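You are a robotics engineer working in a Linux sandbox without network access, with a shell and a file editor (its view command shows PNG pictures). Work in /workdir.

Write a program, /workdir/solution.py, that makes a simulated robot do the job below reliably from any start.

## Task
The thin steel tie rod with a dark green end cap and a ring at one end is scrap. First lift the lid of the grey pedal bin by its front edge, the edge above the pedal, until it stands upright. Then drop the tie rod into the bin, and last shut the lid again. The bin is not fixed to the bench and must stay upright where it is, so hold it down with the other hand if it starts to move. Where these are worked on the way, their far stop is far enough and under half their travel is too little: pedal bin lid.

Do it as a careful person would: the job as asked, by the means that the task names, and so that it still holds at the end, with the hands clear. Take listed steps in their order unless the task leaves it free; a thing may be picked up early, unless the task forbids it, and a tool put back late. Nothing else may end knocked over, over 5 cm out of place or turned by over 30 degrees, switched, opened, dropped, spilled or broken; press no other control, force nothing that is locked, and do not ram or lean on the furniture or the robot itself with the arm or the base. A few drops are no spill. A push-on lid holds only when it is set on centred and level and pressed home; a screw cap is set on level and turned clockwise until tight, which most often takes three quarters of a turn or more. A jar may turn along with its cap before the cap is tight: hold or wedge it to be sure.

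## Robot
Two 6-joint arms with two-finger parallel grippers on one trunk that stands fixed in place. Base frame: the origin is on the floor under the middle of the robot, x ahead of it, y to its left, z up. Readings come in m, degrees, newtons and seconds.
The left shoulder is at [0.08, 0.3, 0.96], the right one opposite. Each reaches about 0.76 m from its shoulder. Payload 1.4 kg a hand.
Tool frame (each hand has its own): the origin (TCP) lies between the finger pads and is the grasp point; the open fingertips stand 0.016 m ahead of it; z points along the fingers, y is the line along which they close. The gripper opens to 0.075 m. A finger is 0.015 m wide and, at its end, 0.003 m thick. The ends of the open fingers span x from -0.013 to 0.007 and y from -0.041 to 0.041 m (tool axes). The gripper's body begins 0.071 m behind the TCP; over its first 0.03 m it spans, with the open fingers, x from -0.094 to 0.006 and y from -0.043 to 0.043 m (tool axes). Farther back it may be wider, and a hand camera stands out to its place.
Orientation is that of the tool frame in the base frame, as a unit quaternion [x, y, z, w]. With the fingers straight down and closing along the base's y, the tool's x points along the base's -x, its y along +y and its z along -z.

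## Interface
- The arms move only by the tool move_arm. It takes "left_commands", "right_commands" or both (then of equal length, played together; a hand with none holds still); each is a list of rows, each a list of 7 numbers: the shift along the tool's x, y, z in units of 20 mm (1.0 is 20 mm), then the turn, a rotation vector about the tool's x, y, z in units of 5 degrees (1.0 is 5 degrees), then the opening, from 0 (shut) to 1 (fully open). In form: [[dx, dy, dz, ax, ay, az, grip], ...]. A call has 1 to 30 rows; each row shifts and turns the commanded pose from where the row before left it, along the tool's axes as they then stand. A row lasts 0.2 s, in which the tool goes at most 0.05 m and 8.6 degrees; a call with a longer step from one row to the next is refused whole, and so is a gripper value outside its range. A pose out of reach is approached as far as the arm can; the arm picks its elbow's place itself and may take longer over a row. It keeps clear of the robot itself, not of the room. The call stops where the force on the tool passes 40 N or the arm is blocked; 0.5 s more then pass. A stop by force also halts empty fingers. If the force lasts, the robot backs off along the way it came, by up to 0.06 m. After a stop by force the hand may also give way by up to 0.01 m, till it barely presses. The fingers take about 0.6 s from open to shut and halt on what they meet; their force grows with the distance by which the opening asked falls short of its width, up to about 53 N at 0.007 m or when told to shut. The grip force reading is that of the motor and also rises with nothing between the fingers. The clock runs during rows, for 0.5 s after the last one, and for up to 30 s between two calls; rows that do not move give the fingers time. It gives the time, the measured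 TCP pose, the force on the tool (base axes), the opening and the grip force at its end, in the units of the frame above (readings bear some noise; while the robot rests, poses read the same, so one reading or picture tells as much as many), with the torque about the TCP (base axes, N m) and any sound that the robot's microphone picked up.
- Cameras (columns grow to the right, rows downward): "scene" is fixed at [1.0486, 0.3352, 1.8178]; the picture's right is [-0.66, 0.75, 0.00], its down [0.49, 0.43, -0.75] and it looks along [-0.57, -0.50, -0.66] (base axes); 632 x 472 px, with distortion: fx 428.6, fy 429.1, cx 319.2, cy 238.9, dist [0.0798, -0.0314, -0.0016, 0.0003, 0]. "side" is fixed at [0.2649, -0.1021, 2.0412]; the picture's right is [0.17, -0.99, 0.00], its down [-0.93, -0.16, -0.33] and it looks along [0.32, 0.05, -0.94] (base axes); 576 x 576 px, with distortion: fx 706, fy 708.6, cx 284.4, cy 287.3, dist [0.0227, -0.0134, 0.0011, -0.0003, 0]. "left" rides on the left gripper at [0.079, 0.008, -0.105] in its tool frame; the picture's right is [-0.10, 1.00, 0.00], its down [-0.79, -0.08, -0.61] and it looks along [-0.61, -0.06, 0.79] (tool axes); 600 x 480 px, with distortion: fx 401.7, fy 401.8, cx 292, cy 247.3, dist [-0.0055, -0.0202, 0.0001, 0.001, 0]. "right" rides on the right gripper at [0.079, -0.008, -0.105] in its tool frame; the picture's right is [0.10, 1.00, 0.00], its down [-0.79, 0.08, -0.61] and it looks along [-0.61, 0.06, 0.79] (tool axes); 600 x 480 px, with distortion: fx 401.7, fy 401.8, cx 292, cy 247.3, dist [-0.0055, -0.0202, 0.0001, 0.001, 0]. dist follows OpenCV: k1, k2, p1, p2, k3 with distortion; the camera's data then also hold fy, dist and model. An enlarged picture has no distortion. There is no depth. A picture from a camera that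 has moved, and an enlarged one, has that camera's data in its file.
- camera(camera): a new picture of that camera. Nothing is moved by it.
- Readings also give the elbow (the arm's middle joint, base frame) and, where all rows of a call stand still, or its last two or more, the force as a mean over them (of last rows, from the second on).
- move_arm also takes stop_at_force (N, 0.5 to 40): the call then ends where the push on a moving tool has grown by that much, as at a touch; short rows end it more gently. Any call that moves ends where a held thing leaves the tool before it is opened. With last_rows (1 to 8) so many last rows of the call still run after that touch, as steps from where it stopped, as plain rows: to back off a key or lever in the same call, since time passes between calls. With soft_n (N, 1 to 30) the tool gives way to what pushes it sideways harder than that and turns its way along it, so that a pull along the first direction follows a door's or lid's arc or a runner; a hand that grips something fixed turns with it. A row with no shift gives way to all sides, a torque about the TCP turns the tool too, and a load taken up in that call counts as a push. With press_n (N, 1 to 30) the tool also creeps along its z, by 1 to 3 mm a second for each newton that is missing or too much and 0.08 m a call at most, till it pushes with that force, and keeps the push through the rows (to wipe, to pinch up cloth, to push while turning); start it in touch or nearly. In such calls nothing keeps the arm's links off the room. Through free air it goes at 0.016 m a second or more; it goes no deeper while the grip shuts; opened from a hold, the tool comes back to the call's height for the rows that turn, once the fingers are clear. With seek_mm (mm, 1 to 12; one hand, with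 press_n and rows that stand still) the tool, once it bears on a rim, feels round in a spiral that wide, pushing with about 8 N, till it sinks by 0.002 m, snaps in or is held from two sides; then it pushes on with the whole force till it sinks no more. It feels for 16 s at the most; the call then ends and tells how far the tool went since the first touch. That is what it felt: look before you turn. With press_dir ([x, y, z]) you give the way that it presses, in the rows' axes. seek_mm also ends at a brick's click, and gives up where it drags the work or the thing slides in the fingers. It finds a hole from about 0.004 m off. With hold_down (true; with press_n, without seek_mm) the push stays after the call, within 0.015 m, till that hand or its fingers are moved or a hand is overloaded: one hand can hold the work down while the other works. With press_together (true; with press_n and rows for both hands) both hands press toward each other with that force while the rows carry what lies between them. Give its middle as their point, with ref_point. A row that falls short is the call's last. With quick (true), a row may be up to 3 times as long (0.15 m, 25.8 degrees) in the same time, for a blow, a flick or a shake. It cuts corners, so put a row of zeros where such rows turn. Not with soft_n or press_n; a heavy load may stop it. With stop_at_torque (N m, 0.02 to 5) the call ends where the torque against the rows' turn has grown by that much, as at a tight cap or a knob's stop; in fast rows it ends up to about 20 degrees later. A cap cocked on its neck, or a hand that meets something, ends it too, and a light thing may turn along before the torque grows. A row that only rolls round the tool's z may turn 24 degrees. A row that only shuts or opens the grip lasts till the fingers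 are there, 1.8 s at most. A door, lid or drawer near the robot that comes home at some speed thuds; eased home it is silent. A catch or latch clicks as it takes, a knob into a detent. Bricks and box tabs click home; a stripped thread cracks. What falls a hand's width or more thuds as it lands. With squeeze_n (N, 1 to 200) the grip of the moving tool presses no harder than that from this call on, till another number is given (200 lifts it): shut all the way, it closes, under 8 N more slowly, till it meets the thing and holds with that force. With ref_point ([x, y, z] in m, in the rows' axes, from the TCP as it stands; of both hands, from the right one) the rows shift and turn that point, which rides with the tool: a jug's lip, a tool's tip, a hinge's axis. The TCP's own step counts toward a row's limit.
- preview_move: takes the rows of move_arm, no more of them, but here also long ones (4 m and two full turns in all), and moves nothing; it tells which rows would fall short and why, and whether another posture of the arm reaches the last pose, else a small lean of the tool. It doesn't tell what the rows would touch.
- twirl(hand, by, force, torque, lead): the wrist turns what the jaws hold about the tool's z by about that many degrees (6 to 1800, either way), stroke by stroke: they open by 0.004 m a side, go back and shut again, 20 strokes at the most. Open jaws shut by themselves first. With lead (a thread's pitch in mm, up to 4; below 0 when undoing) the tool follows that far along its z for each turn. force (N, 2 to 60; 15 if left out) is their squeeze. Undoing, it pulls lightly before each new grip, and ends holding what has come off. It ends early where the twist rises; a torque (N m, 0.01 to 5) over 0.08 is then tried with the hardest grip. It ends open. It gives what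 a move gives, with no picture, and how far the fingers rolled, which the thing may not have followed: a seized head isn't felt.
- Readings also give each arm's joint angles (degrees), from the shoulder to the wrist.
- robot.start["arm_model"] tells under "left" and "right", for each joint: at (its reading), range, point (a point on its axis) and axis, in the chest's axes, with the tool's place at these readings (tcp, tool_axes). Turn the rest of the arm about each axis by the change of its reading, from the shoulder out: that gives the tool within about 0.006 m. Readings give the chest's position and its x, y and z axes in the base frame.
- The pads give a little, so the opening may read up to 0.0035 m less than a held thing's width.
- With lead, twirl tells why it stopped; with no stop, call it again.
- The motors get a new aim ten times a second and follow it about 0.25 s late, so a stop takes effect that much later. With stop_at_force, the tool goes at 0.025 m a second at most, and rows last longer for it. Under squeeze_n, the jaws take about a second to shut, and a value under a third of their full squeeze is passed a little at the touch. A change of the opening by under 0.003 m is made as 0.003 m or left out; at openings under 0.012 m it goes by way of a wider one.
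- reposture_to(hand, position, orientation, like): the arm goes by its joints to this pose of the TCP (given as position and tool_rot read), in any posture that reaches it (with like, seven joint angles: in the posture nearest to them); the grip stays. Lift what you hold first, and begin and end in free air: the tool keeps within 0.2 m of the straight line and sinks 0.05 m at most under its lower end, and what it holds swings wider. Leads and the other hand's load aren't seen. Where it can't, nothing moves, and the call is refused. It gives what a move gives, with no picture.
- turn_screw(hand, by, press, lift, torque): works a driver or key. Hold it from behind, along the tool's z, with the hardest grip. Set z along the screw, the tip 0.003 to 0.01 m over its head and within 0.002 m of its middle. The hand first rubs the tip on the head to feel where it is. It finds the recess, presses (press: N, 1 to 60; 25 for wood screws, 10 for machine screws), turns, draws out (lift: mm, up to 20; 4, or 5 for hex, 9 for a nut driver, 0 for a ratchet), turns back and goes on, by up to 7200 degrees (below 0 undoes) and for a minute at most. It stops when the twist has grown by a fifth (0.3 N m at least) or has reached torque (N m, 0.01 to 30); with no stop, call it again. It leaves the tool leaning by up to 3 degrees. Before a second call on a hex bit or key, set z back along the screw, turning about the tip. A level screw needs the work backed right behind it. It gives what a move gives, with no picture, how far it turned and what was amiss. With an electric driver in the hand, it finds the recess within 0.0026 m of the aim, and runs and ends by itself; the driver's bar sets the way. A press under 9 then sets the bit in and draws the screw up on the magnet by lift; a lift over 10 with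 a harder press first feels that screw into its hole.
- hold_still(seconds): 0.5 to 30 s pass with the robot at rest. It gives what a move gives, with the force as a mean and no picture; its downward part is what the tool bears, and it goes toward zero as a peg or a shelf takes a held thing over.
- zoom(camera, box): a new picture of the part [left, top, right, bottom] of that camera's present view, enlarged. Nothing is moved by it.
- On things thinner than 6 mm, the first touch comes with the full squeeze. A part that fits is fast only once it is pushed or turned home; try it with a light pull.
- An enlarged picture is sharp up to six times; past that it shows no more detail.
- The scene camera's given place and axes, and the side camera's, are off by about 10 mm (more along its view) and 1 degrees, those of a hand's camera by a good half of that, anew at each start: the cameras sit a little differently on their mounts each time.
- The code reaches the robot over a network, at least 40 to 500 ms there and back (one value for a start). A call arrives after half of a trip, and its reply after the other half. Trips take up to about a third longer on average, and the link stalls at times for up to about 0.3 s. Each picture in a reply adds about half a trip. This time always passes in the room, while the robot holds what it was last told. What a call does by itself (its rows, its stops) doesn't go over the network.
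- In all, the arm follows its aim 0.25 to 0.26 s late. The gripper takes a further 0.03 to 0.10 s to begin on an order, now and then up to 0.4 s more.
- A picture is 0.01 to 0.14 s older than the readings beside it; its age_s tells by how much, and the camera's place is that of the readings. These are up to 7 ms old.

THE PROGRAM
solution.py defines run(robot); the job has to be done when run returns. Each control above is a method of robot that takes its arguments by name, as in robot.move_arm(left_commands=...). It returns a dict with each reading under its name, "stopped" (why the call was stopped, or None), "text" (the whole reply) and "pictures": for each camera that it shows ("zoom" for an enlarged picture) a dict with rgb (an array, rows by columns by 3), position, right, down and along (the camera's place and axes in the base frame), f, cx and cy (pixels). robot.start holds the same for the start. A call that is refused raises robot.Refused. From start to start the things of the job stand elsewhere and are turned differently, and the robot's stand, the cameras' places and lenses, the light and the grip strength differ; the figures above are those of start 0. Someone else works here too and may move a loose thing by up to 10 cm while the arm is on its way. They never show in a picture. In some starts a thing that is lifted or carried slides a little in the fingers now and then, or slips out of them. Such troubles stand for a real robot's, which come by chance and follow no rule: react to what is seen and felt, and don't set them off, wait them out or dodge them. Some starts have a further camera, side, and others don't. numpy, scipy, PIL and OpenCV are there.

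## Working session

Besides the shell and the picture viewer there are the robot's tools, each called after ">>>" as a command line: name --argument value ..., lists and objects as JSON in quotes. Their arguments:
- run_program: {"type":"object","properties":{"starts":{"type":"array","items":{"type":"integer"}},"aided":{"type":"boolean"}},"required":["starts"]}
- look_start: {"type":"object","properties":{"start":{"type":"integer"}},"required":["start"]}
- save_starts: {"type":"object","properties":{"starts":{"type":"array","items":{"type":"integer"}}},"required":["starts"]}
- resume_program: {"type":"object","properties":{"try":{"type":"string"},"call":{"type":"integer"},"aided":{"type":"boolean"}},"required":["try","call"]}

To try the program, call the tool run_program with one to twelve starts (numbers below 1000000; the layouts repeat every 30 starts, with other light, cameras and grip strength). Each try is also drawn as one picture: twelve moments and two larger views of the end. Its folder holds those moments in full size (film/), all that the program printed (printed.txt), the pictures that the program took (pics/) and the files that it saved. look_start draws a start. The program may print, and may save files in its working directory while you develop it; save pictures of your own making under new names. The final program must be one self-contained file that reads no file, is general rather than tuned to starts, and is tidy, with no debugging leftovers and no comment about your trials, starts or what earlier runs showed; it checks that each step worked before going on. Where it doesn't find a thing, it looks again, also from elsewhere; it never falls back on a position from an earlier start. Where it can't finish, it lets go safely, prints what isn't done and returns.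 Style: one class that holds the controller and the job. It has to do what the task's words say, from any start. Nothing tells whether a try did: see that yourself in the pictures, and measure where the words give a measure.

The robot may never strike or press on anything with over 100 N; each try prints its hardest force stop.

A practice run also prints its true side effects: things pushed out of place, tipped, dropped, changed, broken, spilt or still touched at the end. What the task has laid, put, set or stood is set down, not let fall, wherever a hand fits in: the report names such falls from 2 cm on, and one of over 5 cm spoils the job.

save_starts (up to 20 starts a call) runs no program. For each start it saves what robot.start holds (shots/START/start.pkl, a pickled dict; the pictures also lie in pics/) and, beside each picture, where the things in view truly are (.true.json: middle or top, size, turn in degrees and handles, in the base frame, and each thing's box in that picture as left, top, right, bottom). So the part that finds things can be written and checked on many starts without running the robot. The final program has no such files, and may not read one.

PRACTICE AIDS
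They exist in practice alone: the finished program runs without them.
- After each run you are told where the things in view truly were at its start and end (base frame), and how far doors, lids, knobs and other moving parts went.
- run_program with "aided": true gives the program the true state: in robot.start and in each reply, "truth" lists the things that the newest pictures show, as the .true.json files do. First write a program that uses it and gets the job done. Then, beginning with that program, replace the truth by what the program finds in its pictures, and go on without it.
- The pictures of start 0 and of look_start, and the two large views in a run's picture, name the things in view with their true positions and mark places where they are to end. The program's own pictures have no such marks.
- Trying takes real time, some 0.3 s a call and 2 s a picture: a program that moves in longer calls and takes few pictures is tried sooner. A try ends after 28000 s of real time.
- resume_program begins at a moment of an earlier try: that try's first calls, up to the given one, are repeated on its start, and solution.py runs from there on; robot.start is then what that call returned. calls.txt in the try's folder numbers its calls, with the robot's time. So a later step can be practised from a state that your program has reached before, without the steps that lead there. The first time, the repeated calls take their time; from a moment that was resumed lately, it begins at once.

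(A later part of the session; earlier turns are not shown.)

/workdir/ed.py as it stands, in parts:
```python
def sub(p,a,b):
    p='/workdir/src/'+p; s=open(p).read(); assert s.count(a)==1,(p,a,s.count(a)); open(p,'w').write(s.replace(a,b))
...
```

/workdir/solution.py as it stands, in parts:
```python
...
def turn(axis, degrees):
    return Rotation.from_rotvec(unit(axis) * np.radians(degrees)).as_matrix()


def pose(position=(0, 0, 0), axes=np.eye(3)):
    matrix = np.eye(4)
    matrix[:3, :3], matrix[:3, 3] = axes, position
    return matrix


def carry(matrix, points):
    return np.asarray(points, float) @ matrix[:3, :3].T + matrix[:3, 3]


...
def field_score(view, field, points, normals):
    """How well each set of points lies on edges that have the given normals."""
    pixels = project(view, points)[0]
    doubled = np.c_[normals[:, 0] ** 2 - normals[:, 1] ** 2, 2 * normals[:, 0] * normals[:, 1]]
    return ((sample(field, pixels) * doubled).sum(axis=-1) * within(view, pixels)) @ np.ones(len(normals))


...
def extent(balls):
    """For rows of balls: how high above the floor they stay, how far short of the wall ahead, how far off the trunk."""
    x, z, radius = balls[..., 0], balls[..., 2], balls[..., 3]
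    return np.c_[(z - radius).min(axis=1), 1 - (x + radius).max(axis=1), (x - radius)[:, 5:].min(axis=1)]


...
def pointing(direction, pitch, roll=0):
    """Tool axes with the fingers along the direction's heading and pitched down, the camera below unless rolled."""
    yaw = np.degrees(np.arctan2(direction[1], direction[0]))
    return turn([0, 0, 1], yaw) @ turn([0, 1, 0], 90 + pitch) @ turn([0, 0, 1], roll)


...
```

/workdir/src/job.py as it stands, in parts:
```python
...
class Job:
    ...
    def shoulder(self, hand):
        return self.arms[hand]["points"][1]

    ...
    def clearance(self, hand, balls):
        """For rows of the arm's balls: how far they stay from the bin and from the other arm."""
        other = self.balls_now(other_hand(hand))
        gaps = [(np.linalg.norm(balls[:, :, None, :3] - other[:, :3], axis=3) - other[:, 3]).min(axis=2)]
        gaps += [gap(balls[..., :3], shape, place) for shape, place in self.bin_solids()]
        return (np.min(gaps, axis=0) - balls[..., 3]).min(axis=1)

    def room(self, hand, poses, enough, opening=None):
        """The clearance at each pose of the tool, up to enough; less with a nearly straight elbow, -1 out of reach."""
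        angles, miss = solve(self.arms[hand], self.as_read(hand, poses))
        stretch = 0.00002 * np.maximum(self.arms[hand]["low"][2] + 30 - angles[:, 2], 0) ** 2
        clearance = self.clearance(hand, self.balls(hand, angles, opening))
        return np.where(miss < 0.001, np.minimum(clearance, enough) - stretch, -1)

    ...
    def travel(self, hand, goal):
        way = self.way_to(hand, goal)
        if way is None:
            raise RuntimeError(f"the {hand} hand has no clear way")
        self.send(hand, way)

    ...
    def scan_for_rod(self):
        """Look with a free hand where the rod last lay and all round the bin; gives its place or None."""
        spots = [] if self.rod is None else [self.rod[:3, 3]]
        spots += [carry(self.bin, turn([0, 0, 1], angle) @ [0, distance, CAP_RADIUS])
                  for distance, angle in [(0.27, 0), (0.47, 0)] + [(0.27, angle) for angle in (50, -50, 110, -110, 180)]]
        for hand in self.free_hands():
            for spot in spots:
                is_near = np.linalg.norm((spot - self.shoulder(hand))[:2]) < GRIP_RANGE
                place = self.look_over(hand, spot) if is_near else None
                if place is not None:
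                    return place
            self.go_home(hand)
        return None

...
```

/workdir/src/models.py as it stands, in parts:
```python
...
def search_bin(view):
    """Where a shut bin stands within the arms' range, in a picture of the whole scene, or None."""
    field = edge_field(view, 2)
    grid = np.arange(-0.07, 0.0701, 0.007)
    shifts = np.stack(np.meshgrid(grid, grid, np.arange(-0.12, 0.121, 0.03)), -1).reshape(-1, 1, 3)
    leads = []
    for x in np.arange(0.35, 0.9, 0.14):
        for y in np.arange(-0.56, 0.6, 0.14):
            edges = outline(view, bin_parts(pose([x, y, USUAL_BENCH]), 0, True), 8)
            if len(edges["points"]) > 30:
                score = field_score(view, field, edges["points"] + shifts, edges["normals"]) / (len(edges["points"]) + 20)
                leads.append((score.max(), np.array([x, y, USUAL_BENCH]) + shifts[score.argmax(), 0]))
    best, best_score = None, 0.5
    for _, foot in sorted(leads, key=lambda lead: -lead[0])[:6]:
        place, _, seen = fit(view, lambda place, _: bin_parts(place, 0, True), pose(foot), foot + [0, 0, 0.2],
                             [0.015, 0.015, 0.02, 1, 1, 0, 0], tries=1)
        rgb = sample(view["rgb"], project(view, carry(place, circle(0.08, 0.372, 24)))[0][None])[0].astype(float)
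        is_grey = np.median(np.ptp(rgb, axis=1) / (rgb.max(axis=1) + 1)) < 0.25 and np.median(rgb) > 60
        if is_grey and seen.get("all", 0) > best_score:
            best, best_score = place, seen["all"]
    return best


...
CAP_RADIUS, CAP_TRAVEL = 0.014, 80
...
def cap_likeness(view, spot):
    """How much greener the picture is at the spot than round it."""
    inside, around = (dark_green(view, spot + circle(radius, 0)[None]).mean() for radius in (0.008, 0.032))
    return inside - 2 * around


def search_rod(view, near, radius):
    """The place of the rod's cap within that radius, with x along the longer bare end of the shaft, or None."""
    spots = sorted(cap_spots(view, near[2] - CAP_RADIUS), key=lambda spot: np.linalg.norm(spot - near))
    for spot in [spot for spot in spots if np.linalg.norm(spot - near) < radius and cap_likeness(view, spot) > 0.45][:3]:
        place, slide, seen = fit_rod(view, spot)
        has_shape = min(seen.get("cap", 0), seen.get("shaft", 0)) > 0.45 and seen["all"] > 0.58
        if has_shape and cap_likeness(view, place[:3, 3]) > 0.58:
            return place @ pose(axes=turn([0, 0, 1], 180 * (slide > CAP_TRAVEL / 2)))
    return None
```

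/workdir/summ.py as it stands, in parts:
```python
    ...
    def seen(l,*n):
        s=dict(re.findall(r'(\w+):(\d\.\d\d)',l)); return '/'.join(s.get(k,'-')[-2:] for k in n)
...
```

```bash
cd /workdir && cat build.py ed.py t32.py t34.py log.py summ.py opt_noside.py; ls runs; cat e6.py
```

```text
import sys
parts=[open(f'/workdir/src/{n}.py').read().strip('\n') for n in ('head','vision','models','arm','job')]
text='\n\n\n'.join(parts)+'\n'
open('/workdir/src/all.py','w').write(text)
for extra in sys.argv[1:]: text+='\n\n'+open(extra).read()
open('/workdir/solution.py','w').write(text)
def sub(p,a,b):
    p='/workdir/src/'+p; s=open(p).read(); assert s.count(a)==1,(p,a,s.count(a)); open(p,'w').write(s.replace(a,b))
def cut(p,a,b,new):
    p='/workdir/src/'+p; s=open(p).read(); i=s.index(a); j=s.index(b,i) if b else len(s); open(p,'w').write(s[:i]+new+s[j:])
from dev import *
import os,re,sys
for d in sorted(glob.glob('runs/009*')+glob.glob('runs/01[01]*')):
    f=d.split('/')[-1]; s=int(f.split('start')[1])
    L=open(d+'/log.txt').read().splitlines()
    names=sorted(x[:-4] for x in os.listdir(d+'/pics') if x.endswith('left.png'))
    if len(names)<2: continue
    st=start(s)
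    T=pose(st['left_position'],Rotation.from_quat(st['left_tool_rot']).as_matrix())
    M=calib(st['pictures']['left'],T,st['left_grip_width'])[0]
    cam=np.linalg.inv(T)@make_view(st['pictures']['left'])['pose']
    l=[x for x in L if 'sight_tab(' in x][-1]; m=re.search(r'bin P\[([^\]]*)\]h(\S+)',l)
    B=pose([float(x) for x in m.group(1).split(',')],turn([0,0,1],float(m.group(2))))
    pic=runpic(f,names[1]); Tl=make_view(pic)['pose']@np.linalg.inv(cam)
    v=make_view(pic,M); v['masks']=[(FINGER,p) for _,_,p in finger_parts(Tl,.075)]
    near=carry(B,[-0.055,0.243,CAP_RADIUS])
    out=[]
    for k in (0,1):
        if k:
            pl,_,seen=fit(v,lambda p,_:bin_parts(p,93),B,Tl[:3,3],[0.012]*3+[3]*3+[0],tries=8)
            C=B@np.linalg.inv(pl); v['pose']=C@v['pose']; v['masks']=[(a,C@b) for a,b in v['masks']]
        t0=time.time(); r=search_rod(v,near,0.25)
        sp=cap_spots(v,B[2,3]); sp=sp[np.argmin(np.linalg.norm(sp-near,axis=1))]
        seen=fit_rod(v,sp)[2]
        out.append(None if r is None else f"{np.round(1000*(r[:3,3]-near)[:2])} h{heading(r):.0f} all {seen['all']:.2f} cap {seen['cap']:.2f} sh {seen['shaft']:.2f} col {cap_likeness(v,sp):.2f}/{cap_likeness(v,r[:3,3]):.2f}")
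    print(f[9:],*out,sep=' | ')
from dev import *
import os,re
# false positives: every other green spot in the hand's pictures
for f,s,names in (('016_start32',32,['063_left','067_left','070_left','074_left']),('016_start31',31,['068_left','071_left','079_left']),('011_start39',39,['035_left']),('014_start60',60,None)):
    if names is None: continue
    st=start(s); T=pose(st['left_position'],Rotation.from_quat(st['left_tool_rot']).as_matrix())
    M=calib(st['pictures']['left'],T,st['left_grip_width'])[0]
    for n in names:
        v=make_view(runpic(f,n),M)
        for sp in cap_spots(v,.755):
            c=cap_likeness(v,sp)
            if c>0.2:
                pl,sl,seen=fit_rod(v,sp)
                print(f,n,sp[:2],'col %.2f %.2f'%(c,cap_likeness(v,pl[:3,3])),'h%.0f'%heading(pl),{k:round(x,2) for k,x in sorted(seen.items())})
import time as _time, pickle as _pickle
np.set_printoptions(precision=3, suppress=True, linewidth=200)
_LOG = []
_DEPTH = [0]
_FITS = []
_fit0 = fit


def _short(v):
    if isinstance(v, np.ndarray) and v.shape == (4, 4):
        return f"P{np.round(v[:3, 3], 4).tolist()}h{heading(v):.1f}"
    if isinstance(v, (list, tuple, range, np.ndarray)):
        v = list(v)
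        return "[" + ",".join(_short(x) for x in v[:3]) + ("..]" if len(v) > 3 else "]")
    if isinstance(v, (float, np.floating)):
        return f"{v:.4g}"
    return str(v)


def _say(text):
    _LOG.append(text)
    open("log.txt", "a").write(text + "\n")


def fit(view, build, place, centre, sigmas, tries=4):
    out = _fit0(view, build, place, centre, sigmas, tries)
    _FITS.append((view, build(out[0], out[1]), out[2]))
    return out


def _draw(name):
    if not _FITS:
        return ""
    view, parts, seen = max(_FITS[-3:], key=lambda f: f[2].get("all", 0)) if name in ("look_over", "spot_rod") else _FITS[-1]
    edges = outline(view, parts)
    im = np.ascontiguousarray(view["rgb"][..., ::-1]).copy()
    for p in edges["pixels"]:
        cv2.circle(im, (int(round(p[0])), int(round(p[1]))), 1, (0, 255, 0), -1)
    cv2.imwrite(f"fit_{len(_LOG):03d}_{name}.jpg", im)
    _FITS.clear()
    return " seen " + " ".join(f"{k}:{v:.2f}" for k, v in sorted(seen.items()))


def _wrap(name):
    inner = getattr(Job, name)

    def outer(self, *args, **kw):
        t0, c0 = _time.process_time(), self.reading["clock"]
        _DEPTH[0] += 1
        if name in ("sight_bin", "sight_rod", "measure_bin", "look_over", "spot_rod", "spot_bin"):
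            _FITS.clear()
        try:
            out = inner(self, *args, **kw)
            res = _short(out)
            return out
        except Exception as e:
            res = f"!! {type(e).__name__} {e}"
            raise
        finally:
            _DEPTH[0] -= 1
            extra = ""
            hand = args[0] if args and isinstance(args[0], str) and args[0] in HANDS else None
            if name in ("swing_lid", "take_tab"):
                hand = self.lid_hand
            if name in ("drop_rod",):
                hand = self.rod_hand
                extra += " heard " + self.heard
            if hand:
                shift, twist = self.errors[hand]
                extra += (f" | tool {np.round(self.tool(hand)[:3, 3], 4)} F {np.array(self.reading[hand + '_force'])} w {self.width(hand):.4f}"
                          f" err {np.round(1000 * shift[:3, 3], 1)} {np.round(Rotation.from_matrix(twist[:3, :3]).as_rotvec(degrees=True), 1)}"
                          f" q {np.round(self.angles(hand)).astype(int)}")
            if name in ("sight_bin", "sight_rod", "measure_bin", "look_over", "spot_rod", "spot_bin"):
                extra += _draw(name)
            if name in ("sight_bin", "find_bin", "survey_bin") and self.bin is not None:
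                extra += " bin " + _short(self.bin) + f" lid {self.lid:.1f}"
            if name == "sight_rod":
                extra += " rod " + _short(self.rod)
            _say(f"{self.reading['clock']:6.1f} {'  ' * _DEPTH[0]}{name}({','.join(_short(a) for a in args)}) -> {res} cpu {_time.process_time() - t0:.1f}{extra}")
    outer.__name__ = name
    setattr(Job, name, outer)


for _n in ("find_bin spot_bin measure_bin survey_bin hold_bin plan_tab_grip sight_bin take_tab release_lid swing_lid move_lid "
           "spot_rod look_over scan_for_rod plan_rod_grip plan_drop choose_rod_hand sight_rod pick_rod drop_rod withdraw put_rod_back "
           "open_lid discard_rod shut_lid leave_lid travel go_home settle press set_opening").split():
    if hasattr(Job, _n):
        _wrap(_n)


_fbl0 = fit_bin_and_lid


def fit_bin_and_lid(view, place, angles):
    out = _fbl0(view, place, angles)
    corners = np.array([[0, 0, 0], TAB, HINGE])
    moved = np.linalg.norm(carry(np.linalg.inv(place) @ out[1], corners) - corners, axis=1).max()
    _say(f"         fbl trust {out[0]:.2f} angle {out[2]:.1f} moved {1000 * moved:.1f}")
    return out


_send0 = Job.send


def _send(self, hand, aims, *a, **k):
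    if hand == self.rod_hand:
        P = np.array([x[:3, 3] for x in aims])
        _say(f"         carry min {P.min(0)} max {P.max(0)}")
    return _send0(self, hand, aims, *a, **k)


Job.send = _send
import sys,re,glob
import numpy as np
for d in sorted(sum((glob.glob(f'/workdir/runs/{a}*') for a in sys.argv[1:]),[])):
    try: L=open(d+'/log.txt').read().splitlines()
    except FileNotFoundError: continue
    def seen(l,*n):
        s=dict(re.findall(r'(\w+):(\d\.\d\d)',l)); return '/'.join(s.get(k,'-')[-2:] for k in n)
    def num(l,key): return np.array(re.search(key+r' \[([^\]]*)\]',l).group(1).split(),float)
    g=lambda n:[l for l in L if re.match(r'\s*[\d.]+\s+'+n+r'\(',l)]
    out=[d.split('/')[-1][9:]]
    out.append('cams%d'%g('spot_bin')[0].count('P['))
    out.append('tab '+' '.join(seen(l,'all','lid','tab') for l in g('sight_bin')))
    out.append('w'+' '.join(re.search(r' w (\S+)',l).group(1)[3:] for l in g('take_tab')+g('pick_rod') if ' w ' in l))
    out.append('lid '+' '.join((re.search(r'-> \[(\S+?),',l).group(1)[:4] if '-> [' in l else 'None')+('*' if 'True' in l else '') for l in g('measure_bin')))
    out.append('minall '+min(seen(l,'all') for l in g('measure_bin')))
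    out.append('Fmax %.0f'%max([np.linalg.norm(num(l,'F')) for l in g('swing_lid') if ' F ' in l]+[0]))
    out.append('rod '+' '.join(seen(l,'all','cap','shaft') for l in g('spot_rod')[:1]+g('look_over')))
    for l,r in zip(g('press'),g('sight_rod')):
        z=float(re.search(r'rod P\[[^,]*,[^,]*, ([\d.]+)',r).group(1)); out.append('dz %.0f F%.0f q%d'%(1000*(num(l,'tool')[2]-z),num(l,'F')[2],num(l,'q')[2]))
    out.append('ERR%d'%sum('!!' in l for l in L) if any('!!' in l for l in L) else '')
    print(' | '.join(out))
_init0 = Job.__init__


def _init(self, robot):
    _init0(self, robot)
    self.cameras = ["scene"]


Job.__init__ = _init
002_start0
003_start0
004_start0
005_start1
005_start12
005_start14
005_start17
005_start2
005_start3
005_start5
005_start7
006_start12
007_start0
008_start20
008_start21
008_start22
008_start23
008_start24
008_start25
008_start26
008_start27
009_start1
009_start20
009_start23
009_start25
009_start3
009_start4
010_start30
010_start31
010_start32
010_start33
010_start34
010_start35
010_start36
010_start37
011_start30
011_start33
011_start36
011_start38
011_start39
011_start40
011_start41
011_start42
013_start39
013_start41
013_start42
013_start43
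013_start44
013_start45
013_start46
013_start47
014_start36
014_start42
014_start48
014_start60
014_start63
014_start66
014_start69
014_start72
015_start30
015_start31
015_start32
015_start33
015_start34
015_start35
015_start36
015_start37
016_start30
016_start31
016_start32
016_start33
016_start34
016_start35
016_start36
016_start37
from ed import *
sub('models.py','''    places = [pose(farther * unit(spot - eye)) @ place for farther in (0, 0.04, -0.04)]
''','''    places = [place @ pose(axes=turn([1, 0, 0], roll)) for roll in range(-75, 91, 15)]
    place, slide = max(product(places, [slide]), key=score)
    places = [pose(farther * unit(spot - eye)) @ place for farther in (0, 0.04, -0.04)]
''')
sub('job.py','''        if room.max() < 0.025:
            return None
        self.opening[hand] = FULL_OPENING
        self.travel(hand, self.viewpoint(poses[np.argmax(room)]))
''','''        self.opening[hand] = FULL_OPENING
        way = self.way_to(hand, self.viewpoint(poses[np.argmax(room)])) if room.max() > 0.025 else None
        if way is None:
            return None
        self.send(hand, way)
''')
sub('job.py','''                place = self.look_over(hand, spot)
                if place is not None:''','''                is_near = np.linalg.norm((spot - self.shoulder(hand))[:2]) < GRIP_RANGE
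                place = self.look_over(hand, spot) if is_near else None
                if place is not None:''')
sub('job.py','TRIES = 6','GRIP_RANGE = 0.65\nTRIES = 6')
```

```bash
cd /workdir && cat dev.py && python3 - <<'E'
from ed import *
sub('models.py',"for roll in range(-75, 91, 15)]","for roll in (0, 45, 90, 135)]")
E
python3 build.py && (time python3 t32.py) 2>&1 | tail -30; python3 t34.py
```

```text
import numpy as np, cv2, pickle, json, glob, time
from mont import mont
np.set_printoptions(precision=4,suppress=True,linewidth=200)
for n in ('head','vision','models','arm','job'): exec(compile(open(f'/workdir/src/{n}.py').read(),f'/workdir/src/{n}.py','exec'))
def tr(e,n):
    for t in e['truth'] or []:
        if t['name']==n: return t
def tool(e,h): return pose(e['read'][h+'_position'],Rotation.from_quat(e['read'][h+'_tool_rot']).as_matrix())
def draw(view,edges,k=2,trust=None):
    im=cv2.resize(view['rgb'][...,::-1],None,fx=k,fy=k,interpolation=cv2.INTER_CUBIC)
    for i,p in enumerate(edges['pixels']):
        cv2.circle(im,(int(round((p[0]+.5)*k-.5)),int(round((p[1]+.5)*k-.5))),1,(0,255,0) if trust is None or trust[i]>.3 else (0,0,255),-1)
    return im
STARTS=[1,2,3,5,7,12,14,17]
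def load(s): return pickle.load(open(f'/workdir/data/{s}.pkl','rb'))
def start(s): return pickle.load(open(f'/workdir/shots/{s}/start.pkl','rb'))
def calib(pic,T,w):
    v=make_view(pic)
    b=lambda p,j:finger_parts(p,w)
    pl,_,seen=fit(v,b,T,v['pose'][:3,3],[.006]*3+[.6]*3+[0])
    M=np.linalg.inv(v['pose'])@T@np.linalg.inv(pl)@v['pose']
    return M,seen,1000*(np.linalg.inv(T)@pl)[:3,3],v,outline(v,b(pl,0))
def runpic(folder,name):
    d=json.load(open(f'/workdir/runs/{folder}/pics/{name}.json')); d['rgb']=cv2.imread(f'/workdir/runs/{folder}/pics/{name}.png')[...,::-1].copy(); return d
class Fake:
    class Refused(Exception): pass
    def __init__(s,st):
        s.start=st; s.r={k:v for k,v in st.items() if k not in('pictures',)}; s.arms={h:make_arm(st,h) for h in HANDS}
        s.T={h:pose(st[h+'_position'],Rotation.from_quat(st[h+'_tool_rot']).as_matrix()) for h in HANDS}; s.trace={h:[] for h in HANDS}; s.rows=0
    def move_arm(s,**kw):
        s.r=dict(s.r)
        for h in HANDS:
            a=s.arms[h]
            for row in kw.get(h+'_commands',[]):
                s.T[h]=s.T[h]@pose(np.array(row[:3])*.02,Rotation.from_rotvec(np.array(row[3:6])*5,degrees=True).as_matrix()); s.rows+=1
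                s.trace[h].append(s.T[h]); s.r[h+'_grip_width']=row[6]*.075
            if kw.get(h+'_commands'):
                q=np.array(s.r[h+'_joint angles'],float); q[a['joints']]=solve(a,s.T[h][None])[0][0]
                s.r[h+'_joint angles']=q; s.r[h+'_position']=s.T[h][:3,3]; s.r[h+'_tool_rot']=Rotation.from_matrix(s.T[h][:3,:3]).as_quat()
        s.r['stopped']=None; return s.r
def fakejob(s,binxy,hd=0,lid=0):
    fm=Job.fit_mount; Job.fit_mount=lambda *a:(1,np.eye(4))
    j=Job(Fake(start(s))); Job.fit_mount=fm
    j.bin=pose([*binxy,.75],turn([0,0,1],hd)); j.lid=lid; return j
1 | [ 11. -12.] h-2 all 0.64 cap 0.85 sh 0.77 col 0.90/0.79 | [ 4. -1.] h-1 all 0.73 cap 0.75 sh 0.79 col 0.88/0.72
20 | [ 11. -15.] h-6 all 0.64 cap 0.79 sh 0.77 col 0.85/0.76 | [-0. -0.] h0 all 0.77 cap 0.84 sh 0.75 col 0.84/0.69
23 | [-10.   0.] h-1 all 0.78 cap 0.82 sh 0.78 col 0.84/0.79 | [0. 1.] h0 all 0.77 cap 0.81 sh 0.79 col 0.89/0.79
25 | [ 1. -3.] h-0 all 0.75 cap 0.83 sh 0.76 col 0.88/0.75 | [1. 2.] h0 all 0.74 cap 0.82 sh 0.74 col 0.86/0.74
3 | [-7.  3.] h1 all 0.75 cap 0.85 sh 0.71 col 0.91/0.89 | [ 3. -2.] h-0 all 0.78 cap 0.85 sh 0.75 col 0.89/0.90
4 | [-9.  1.] h-2 all 0.76 cap 0.84 sh 0.75 col 0.84/0.85 | [2. 2.] h-0 all 0.74 cap 0.81 sh 0.71 col 0.85/0.85
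31 | [ 14. -18.] h-4 all 0.77 cap 0.83 sh 0.74 col 0.87/0.88 | [ 3. -1.] h-0 all 0.77 cap 0.81 sh 0.79 col 0.92/0.85
32 | [  9. -28.] h-1 all 0.79 cap 0.82 sh 0.73 col 0.90/0.92 | [-7. -2.] h0 all 0.77 cap 0.81 sh 0.77 col 0.92/0.94
34 | [-9.  0.] h-1 all 0.68 cap 0.85 sh 0.80 col 0.92/0.81 | [2. 2.] h-1 all 0.67 cap 0.83 sh 0.82 col 0.95/0.79
35 | [  9. -10.] h4 all 0.80 cap 0.85 sh 0.77 col 0.87/0.83 | [-1.  7.] h1 all 0.77 cap 0.85 sh 0.70 col 0.89/0.84
37 | [ 21. -16.] h-1 all 0.70 cap 0.69 sh 0.67 col 0.82/0.79 | [0. 2.] h0 all 0.73 cap 0.82 sh 0.67 col 0.88/0.88
30 | [-7.  7.] h3 all 0.70 cap 0.72 sh 0.74 col 0.94/0.88 | [5. 0.] h0 all 0.73 cap 0.79 sh 0.73 col 0.89/0.85
33 | [-10.   4.] h0 all 0.72 cap 0.80 sh 0.71 col 0.92/0.72 | [ 4. -2.] h-0 all 0.73 cap 0.79 sh 0.73 col 0.92/0.72
36 | [ 25. -26.] h-1 all 0.80 cap 0.86 sh 0.78 col 0.88/0.90 | [ 4. -2.] h-0 all 0.76 cap 0.74 sh 0.83 col 0.88/0.88
38 | [-20.   6.] h-1 all 0.74 cap 0.74 sh 0.79 col 0.90/0.90 | [ 3. -1.] h0 all 0.74 cap 0.81 sh 0.73 col 0.90/0.91
39 | [-23.  27.] h1 all 0.60 cap 0.58 sh 0.59 col 0.95/0.73 | [ 2. -0.] h-1 all 0.68 cap 0.72 sh 0.71 col 0.86/0.69
40 | [-6.  6.] h-4 all 0.76 cap 0.80 sh 0.81 col 0.91/0.89 | [ 4. -0.] h-2 all 0.78 cap 0.82 sh 0.79 col 0.90/0.88
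41 | [  6. -17.] h-1 all 0.72 cap 0.73 sh 0.75 col 0.87/0.87 | [-1.  8.] h0 all 0.76 cap 0.84 sh 0.72 col 0.88/0.85
42 | [ 32. -24.] h-4 all 0.77 cap 0.80 sh 0.80 col 0.89/0.92 | [ 4. -2.] h0 all 0.75 cap 0.78 sh 0.77 col 0.89/0.86

real	1m43.712s
user	2m30.743s
sys	0m3.637s
016_start32 063_left [ 0.806 -0.052] col 0.37 0.36 h100 {'all': 0.41, 'cap': 0.43, 'eye': 0.53, 'ring': 0.44, 'shaft': 0.31}
016_start32 063_left [ 0.802 -0.15 ] col 0.21 0.19 h-114 {'all': 0.48, 'cap': 0.22, 'eye': 0.82, 'ring': 0.91, 'shaft': 0.27}
016_start32 067_left [ 0.862 -0.142] col 0.41 0.39 h179 {'all': 0.56, 'cap': 0.18, 'eye': 0.86, 'ring': 0.83, 'shaft': 0.68}
016_start32 067_left [0.82  0.334] col 0.34 -0.26 h-11 {'all': 0.27, 'cap': 0.26, 'eye': 0.37, 'ring': 0.22, 'shaft': 0.27}
016_start32 067_left [ 0.8   -0.044] col 0.28 0.28 h-168 {'all': 0.57, 'cap': 0.35, 'eye': 0.87, 'ring': 0.75, 'shaft': 0.53}
016_start32 067_left [0.924 0.356] col 0.41 0.41 h125 {'all': 0.46, 'cap': 0.22, 'eye': 0.76, 'ring': 0.81, 'shaft': 0.27}
016_start32 070_left [0.816 0.422] col 0.42 0.03 h96 {'all': 0.32, 'cap': 0.59, 'eye': 0.34, 'ring': 0.28, 'shaft': 0.1}
016_start32 070_left [0.94  0.614] col 0.28 0.22 h-4 {'all': 0.41, 'cap': 0.33, 'eye': 0.64, 'ring': 0.54, 'shaft': 0.26}
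016_start32 070_left [0.798 0.492] col 0.37 0.39 h49 {'all': 0.34, 'cap': 0.27, 'eye': 0.33, 'ring': 0.42, 'shaft': 0.33}
016_start32 070_left [0.854 0.536] col 0.24 -0.02 h-86 {'all': 0.18, 'cap': 0.21, 'eye': 0.14, 'ring': 0.2, 'shaft': 0.15}
016_start32 074_left [0.72  0.156] col 0.22 0.18 h81 {'all': 0.41, 'cap': 0.31, 'eye': 0.49, 'ring': 0.41, 'shaft': 0.43}
016_start31 068_left [ 0.752 -0.122] col 0.46 0.40 h-123 {'all': 0.56, 'cap': 0.59, 'eye': 0.65, 'ring': 0.71, 'shaft': 0.41}
016_start31 068_left [ 0.886 -0.014] col 0.39 0.34 h-90 {'all': 0.65, 'cap': 0.37, 'eye': 0.86, 'ring': 0.67, 'shaft': 0.76}
016_start31 068_left [ 0.972 -0.23 ] col 0.24 -0.09 h-5 {'all': 0.66, 'cap': 0.4, 'eye': 0.82, 'ring': 0.74, 'shaft': 0.78}
016_start31 071_left [ 0.87  -0.036] col 0.42 0.27 h-0 {'all': 0.64, 'cap': 0.43, 'eye': 0.89, 'ring': 0.77, 'shaft': 0.56}
016_start31 079_left [ 0.724 -0.088] col 0.36 0.34 h50 {'all': 0.46, 'cap': 0.45, 'eye': 0.57, 'ring': 0.34, 'shaft': 0.48}
016_start31 079_left [ 0.872 -0.018] col 0.40 0.40 h-88 {'all': 0.55, 'cap': 0.36, 'eye': 0.64, 'ring': 0.43, 'shaft': 0.75}
016_start31 079_left [0.884 0.236] col 0.40 0.41 h88 {'all': 0.49, 'cap': 0.26, 'eye': 0.61, 'ring': 0.54, 'shaft': 0.57}
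016_start31 079_left [ 0.964 -0.258] col 0.51 0.51 h-175 {'all': 0.53, 'cap': 0.23, 'eye': 0.76, 'ring': 0.61, 'shaft': 0.66}
016_start31 079_left [0.936 0.244] col 0.24 0.28 h100 {'all': 0.53, 'cap': 0.17, 'eye': 0.72, 'ring': 0.69, 'shaft': 0.61}
011_start39 035_left [0.776 0.032] col 0.66 0.67 h30 {'all': 0.56, 'cap': 0.39, 'eye': 0.7, 'ring': 0.73, 'shaft': 0.5}
011_start39 035_left [0.52  0.068] col 0.91 0.69 h1 {'all': 0.68, 'cap': 0.83, 'eye': 0.47, 'ring': 0.72, 'shaft': 0.65}
011_start39 035_left [0.804 0.192] col 0.41 0.30 h23 {'all': 0.39, 'cap': 0.33, 'eye': 0.53, 'ring': 0.55, 'shaft': 0.24}
011_start39 035_left [0.736 0.136] col 0.23 0.27 h14 {'all': 0.42, 'cap': 0.41, 'eye': 0.64, 'ring': 0.43, 'shaft': 0.22}
011_start39 035_left [ 0.878 -0.228] col 0.23 0.16 h-110 {'all': 0.62, 'cap': 0.47, 'eye': 0.67, 'ring': 0.56, 'shaft': 0.75}
```

```bash
cd /workdir && python3 - <<'E'
from ed import *
sub('models.py','''has_shape = min(seen.get("cap", 0), seen.get("shaft", 0)) > 0.45 and seen["all"] > 0.58''','''has_shape = seen.get("cap", 0) > 0.5 and seen.get("shaft", 0) > 0.45 and seen["all"] > 0.58''')
E
python3 build.py; awk 'length>120{print FILENAME": "FNR": "length": "$0}' src/{head,vision,models,arm,job}.py; python3 -m pyflakes solution.py 2>&1 | head
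```

```text
src/models.py: 16: 122: FINGER_EDGE = np.array([[5, 59, -47], [5, 55.4, -37.5], [5, 50.7, -26.5], [5, 45.3, -13], [5, 42.2, 3], [4.5, 40.4, 14.5],
src/models.py: 61: 122:                 score = field_score(view, field, edges["points"] + shifts, edges["normals"]) / (len(edges["points"]) + 20)
src/models.py: 139: 123:     grid = np.stack(np.meshgrid(np.arange(0.15, 1, 0.002), np.arange(-0.8, 0.8, 0.002), [bench + CAP_RADIUS]), -1)[:, :, 0]
src/models.py: 177: 121:     for spot in [spot for spot in spots if np.linalg.norm(spot - near) < radius and cap_likeness(view, spot) > 0.45][:3]:
src/job.py: 145: 122:         end_room, bounds = self.clearance(hand, end_balls), np.minimum(extent(end_balls).min(axis=0) - 0.02, [2, 2, 0.12])
src/job.py: 217: 124:                 self.travel(hand, pose(self.shoulder(hand) + [0.17, 0, 0.08], pointing([0.5, -self.shoulder(hand)[1]], 50)))
src/job.py: 408: 124:         poses = [pose(spot, turn([0, 0, 1], yaw) @ pointing(spot - self.shoulder(hand), pitch)) @ pose([0.05, aside, -0.17])
src/job.py: 423: 121:                   for distance, angle in [(0.27, 0), (0.47, 0)] + [(0.27, angle) for angle in (50, -50, 110, -110, 180)]]
src/job.py: 434: 121:         """The tool's pose in the rod's frame for a pinch on the bare shaft, fingertips on the bench; None if no room."""
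python3.13: No module named pyflakes
```

```bash
cd /workdir && python3 - <<'E'
from ed import *
sub('models.py','''FINGER_EDGE = np.array([[5, 59, -47], [5, 55.4, -37.5], [5, 50.7, -26.5], [5, 45.3, -13], [5, 42.2, 3], [4.5, 40.4, 14.5],
                        [4, 39.8, 16], [3.5, 37.5, 14.8], [-1, 37.5, 14.4], [-5.3, 37.5, 13.2], [-8.5, 37.5, 10.3],
                        [-17.2, 37.5, 0.8], [-23.4, 37.5, -9.9], [-29.1, 37.5, -20]]) / 1000''',
'''FINGER_EDGE = np.array([[5, 59, -47], [5, 55.4, -37.5], [5, 50.7, -26.5], [5, 45.3, -13], [5, 42.2, 3],
                        [4.5, 40.4, 14.5], [4, 39.8, 16], [3.5, 37.5, 14.8], [-1, 37.5, 14.4], [-5.3, 37.5, 13.2],
                        [-8.5, 37.5, 10.3], [-17.2, 37.5, 0.8], [-23.4, 37.5, -9.9], [-29.1, 37.5, -20]]) / 1000''')
sub('models.py','''            if len(edges["points"]) > 30:
                score = field_score(view, field, edges["points"] + shifts, edges["normals"]) / (len(edges["points"]) + 20)
''','''            count = len(edges["points"])
            if count > 30:
                score = field_score(view, field, edges["points"] + shifts, edges["normals"]) / (count + 20)
''')
sub('models.py','''    grid = np.stack(np.meshgrid(np.arange(0.15, 1, 0.002), np.arange(-0.8, 0.8, 0.002), [bench + CAP_RADIUS]), -1)[:, :, 0]
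''','''    x, y = np.meshgrid(np.arange(0.15, 1, 0.002), np.arange(-0.8, 0.8, 0.002))
    grid = np.dstack([x, y, np.full_like(x, bench + CAP_RADIUS)])
''')
sub('models.py','''    for spot in [spot for spot in spots if np.linalg.norm(spot - near) < radius and cap_likeness(view, spot) > 0.45][:3]:
''','''    spots = [spot for spot in spots if np.linalg.norm(spot - near) < radius and cap_likeness(view, spot) > 0.45]
    for spot in spots[:3]:
''')
sub('job.py','''        end_room, bounds = self.clearance(hand, end_balls), np.minimum(extent(end_balls).min(axis=0) - 0.02, [2, 2, 0.12])
''','''        end_room = self.clearance(hand, end_balls)
        bounds = np.minimum(extent(end_balls).min(axis=0) - 0.02, [np.inf, np.inf, 0.12])
''')
sub('job.py','''                self.travel(hand, pose(self.shoulder(hand) + [0.17, 0, 0.08], pointing([0.5, -self.shoulder(hand)[1]], 50)))
''','''                shoulder = self.shoulder(hand)
                self.travel(hand, pose(shoulder + [0.17, 0, 0.08], pointing([0.5, -shoulder[1]], 50)))
''')
sub('job.py','''        poses = [pose(spot, turn([0, 0, 1], yaw) @ pointing(spot - self.shoulder(hand), pitch)) @ pose([0.05, aside, -0.17])
''','''        outward = spot - self.shoulder(hand)
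        poses = [pose(spot, turn([0, 0, 1], yaw) @ pointing(outward, pitch)) @ pose([0.05, aside, -0.17])
''')
sub('job.py','''        spots += [carry(self.bin, turn([0, 0, 1], angle) @ [0, distance, CAP_RADIUS])
                  for distance, angle in [(0.27, 0), (0.47, 0)] + [(0.27, angle) for angle in (50, -50, 110, -110, 180)]]
''','''        around = [(0.27, 0), (0.47, 0)] + [(0.27, angle) for angle in (50, -50, 110, -110, 180)]
        spots += [carry(self.bin, turn([0, 0, 1], angle) @ [0, distance, CAP_RADIUS]) for distance, angle in around]
''')
sub('job.py','''"""The tool's pose in the rod's frame for a pinch on the bare shaft, fingertips on the bench; None if no room."""''','''"""The tool's pose in the rod's frame for a pinch on the bare shaft, fingertips on the bench; or None."""''')
E
python3 build.py log.py; awk 'length>120{print FILENAME": "FNR": "length": "$0}' src/{head,vision,models,arm,job}.py; python3 -c "import ast;ast.parse(open('solution.py').read())"
```

```text
(no output)
```

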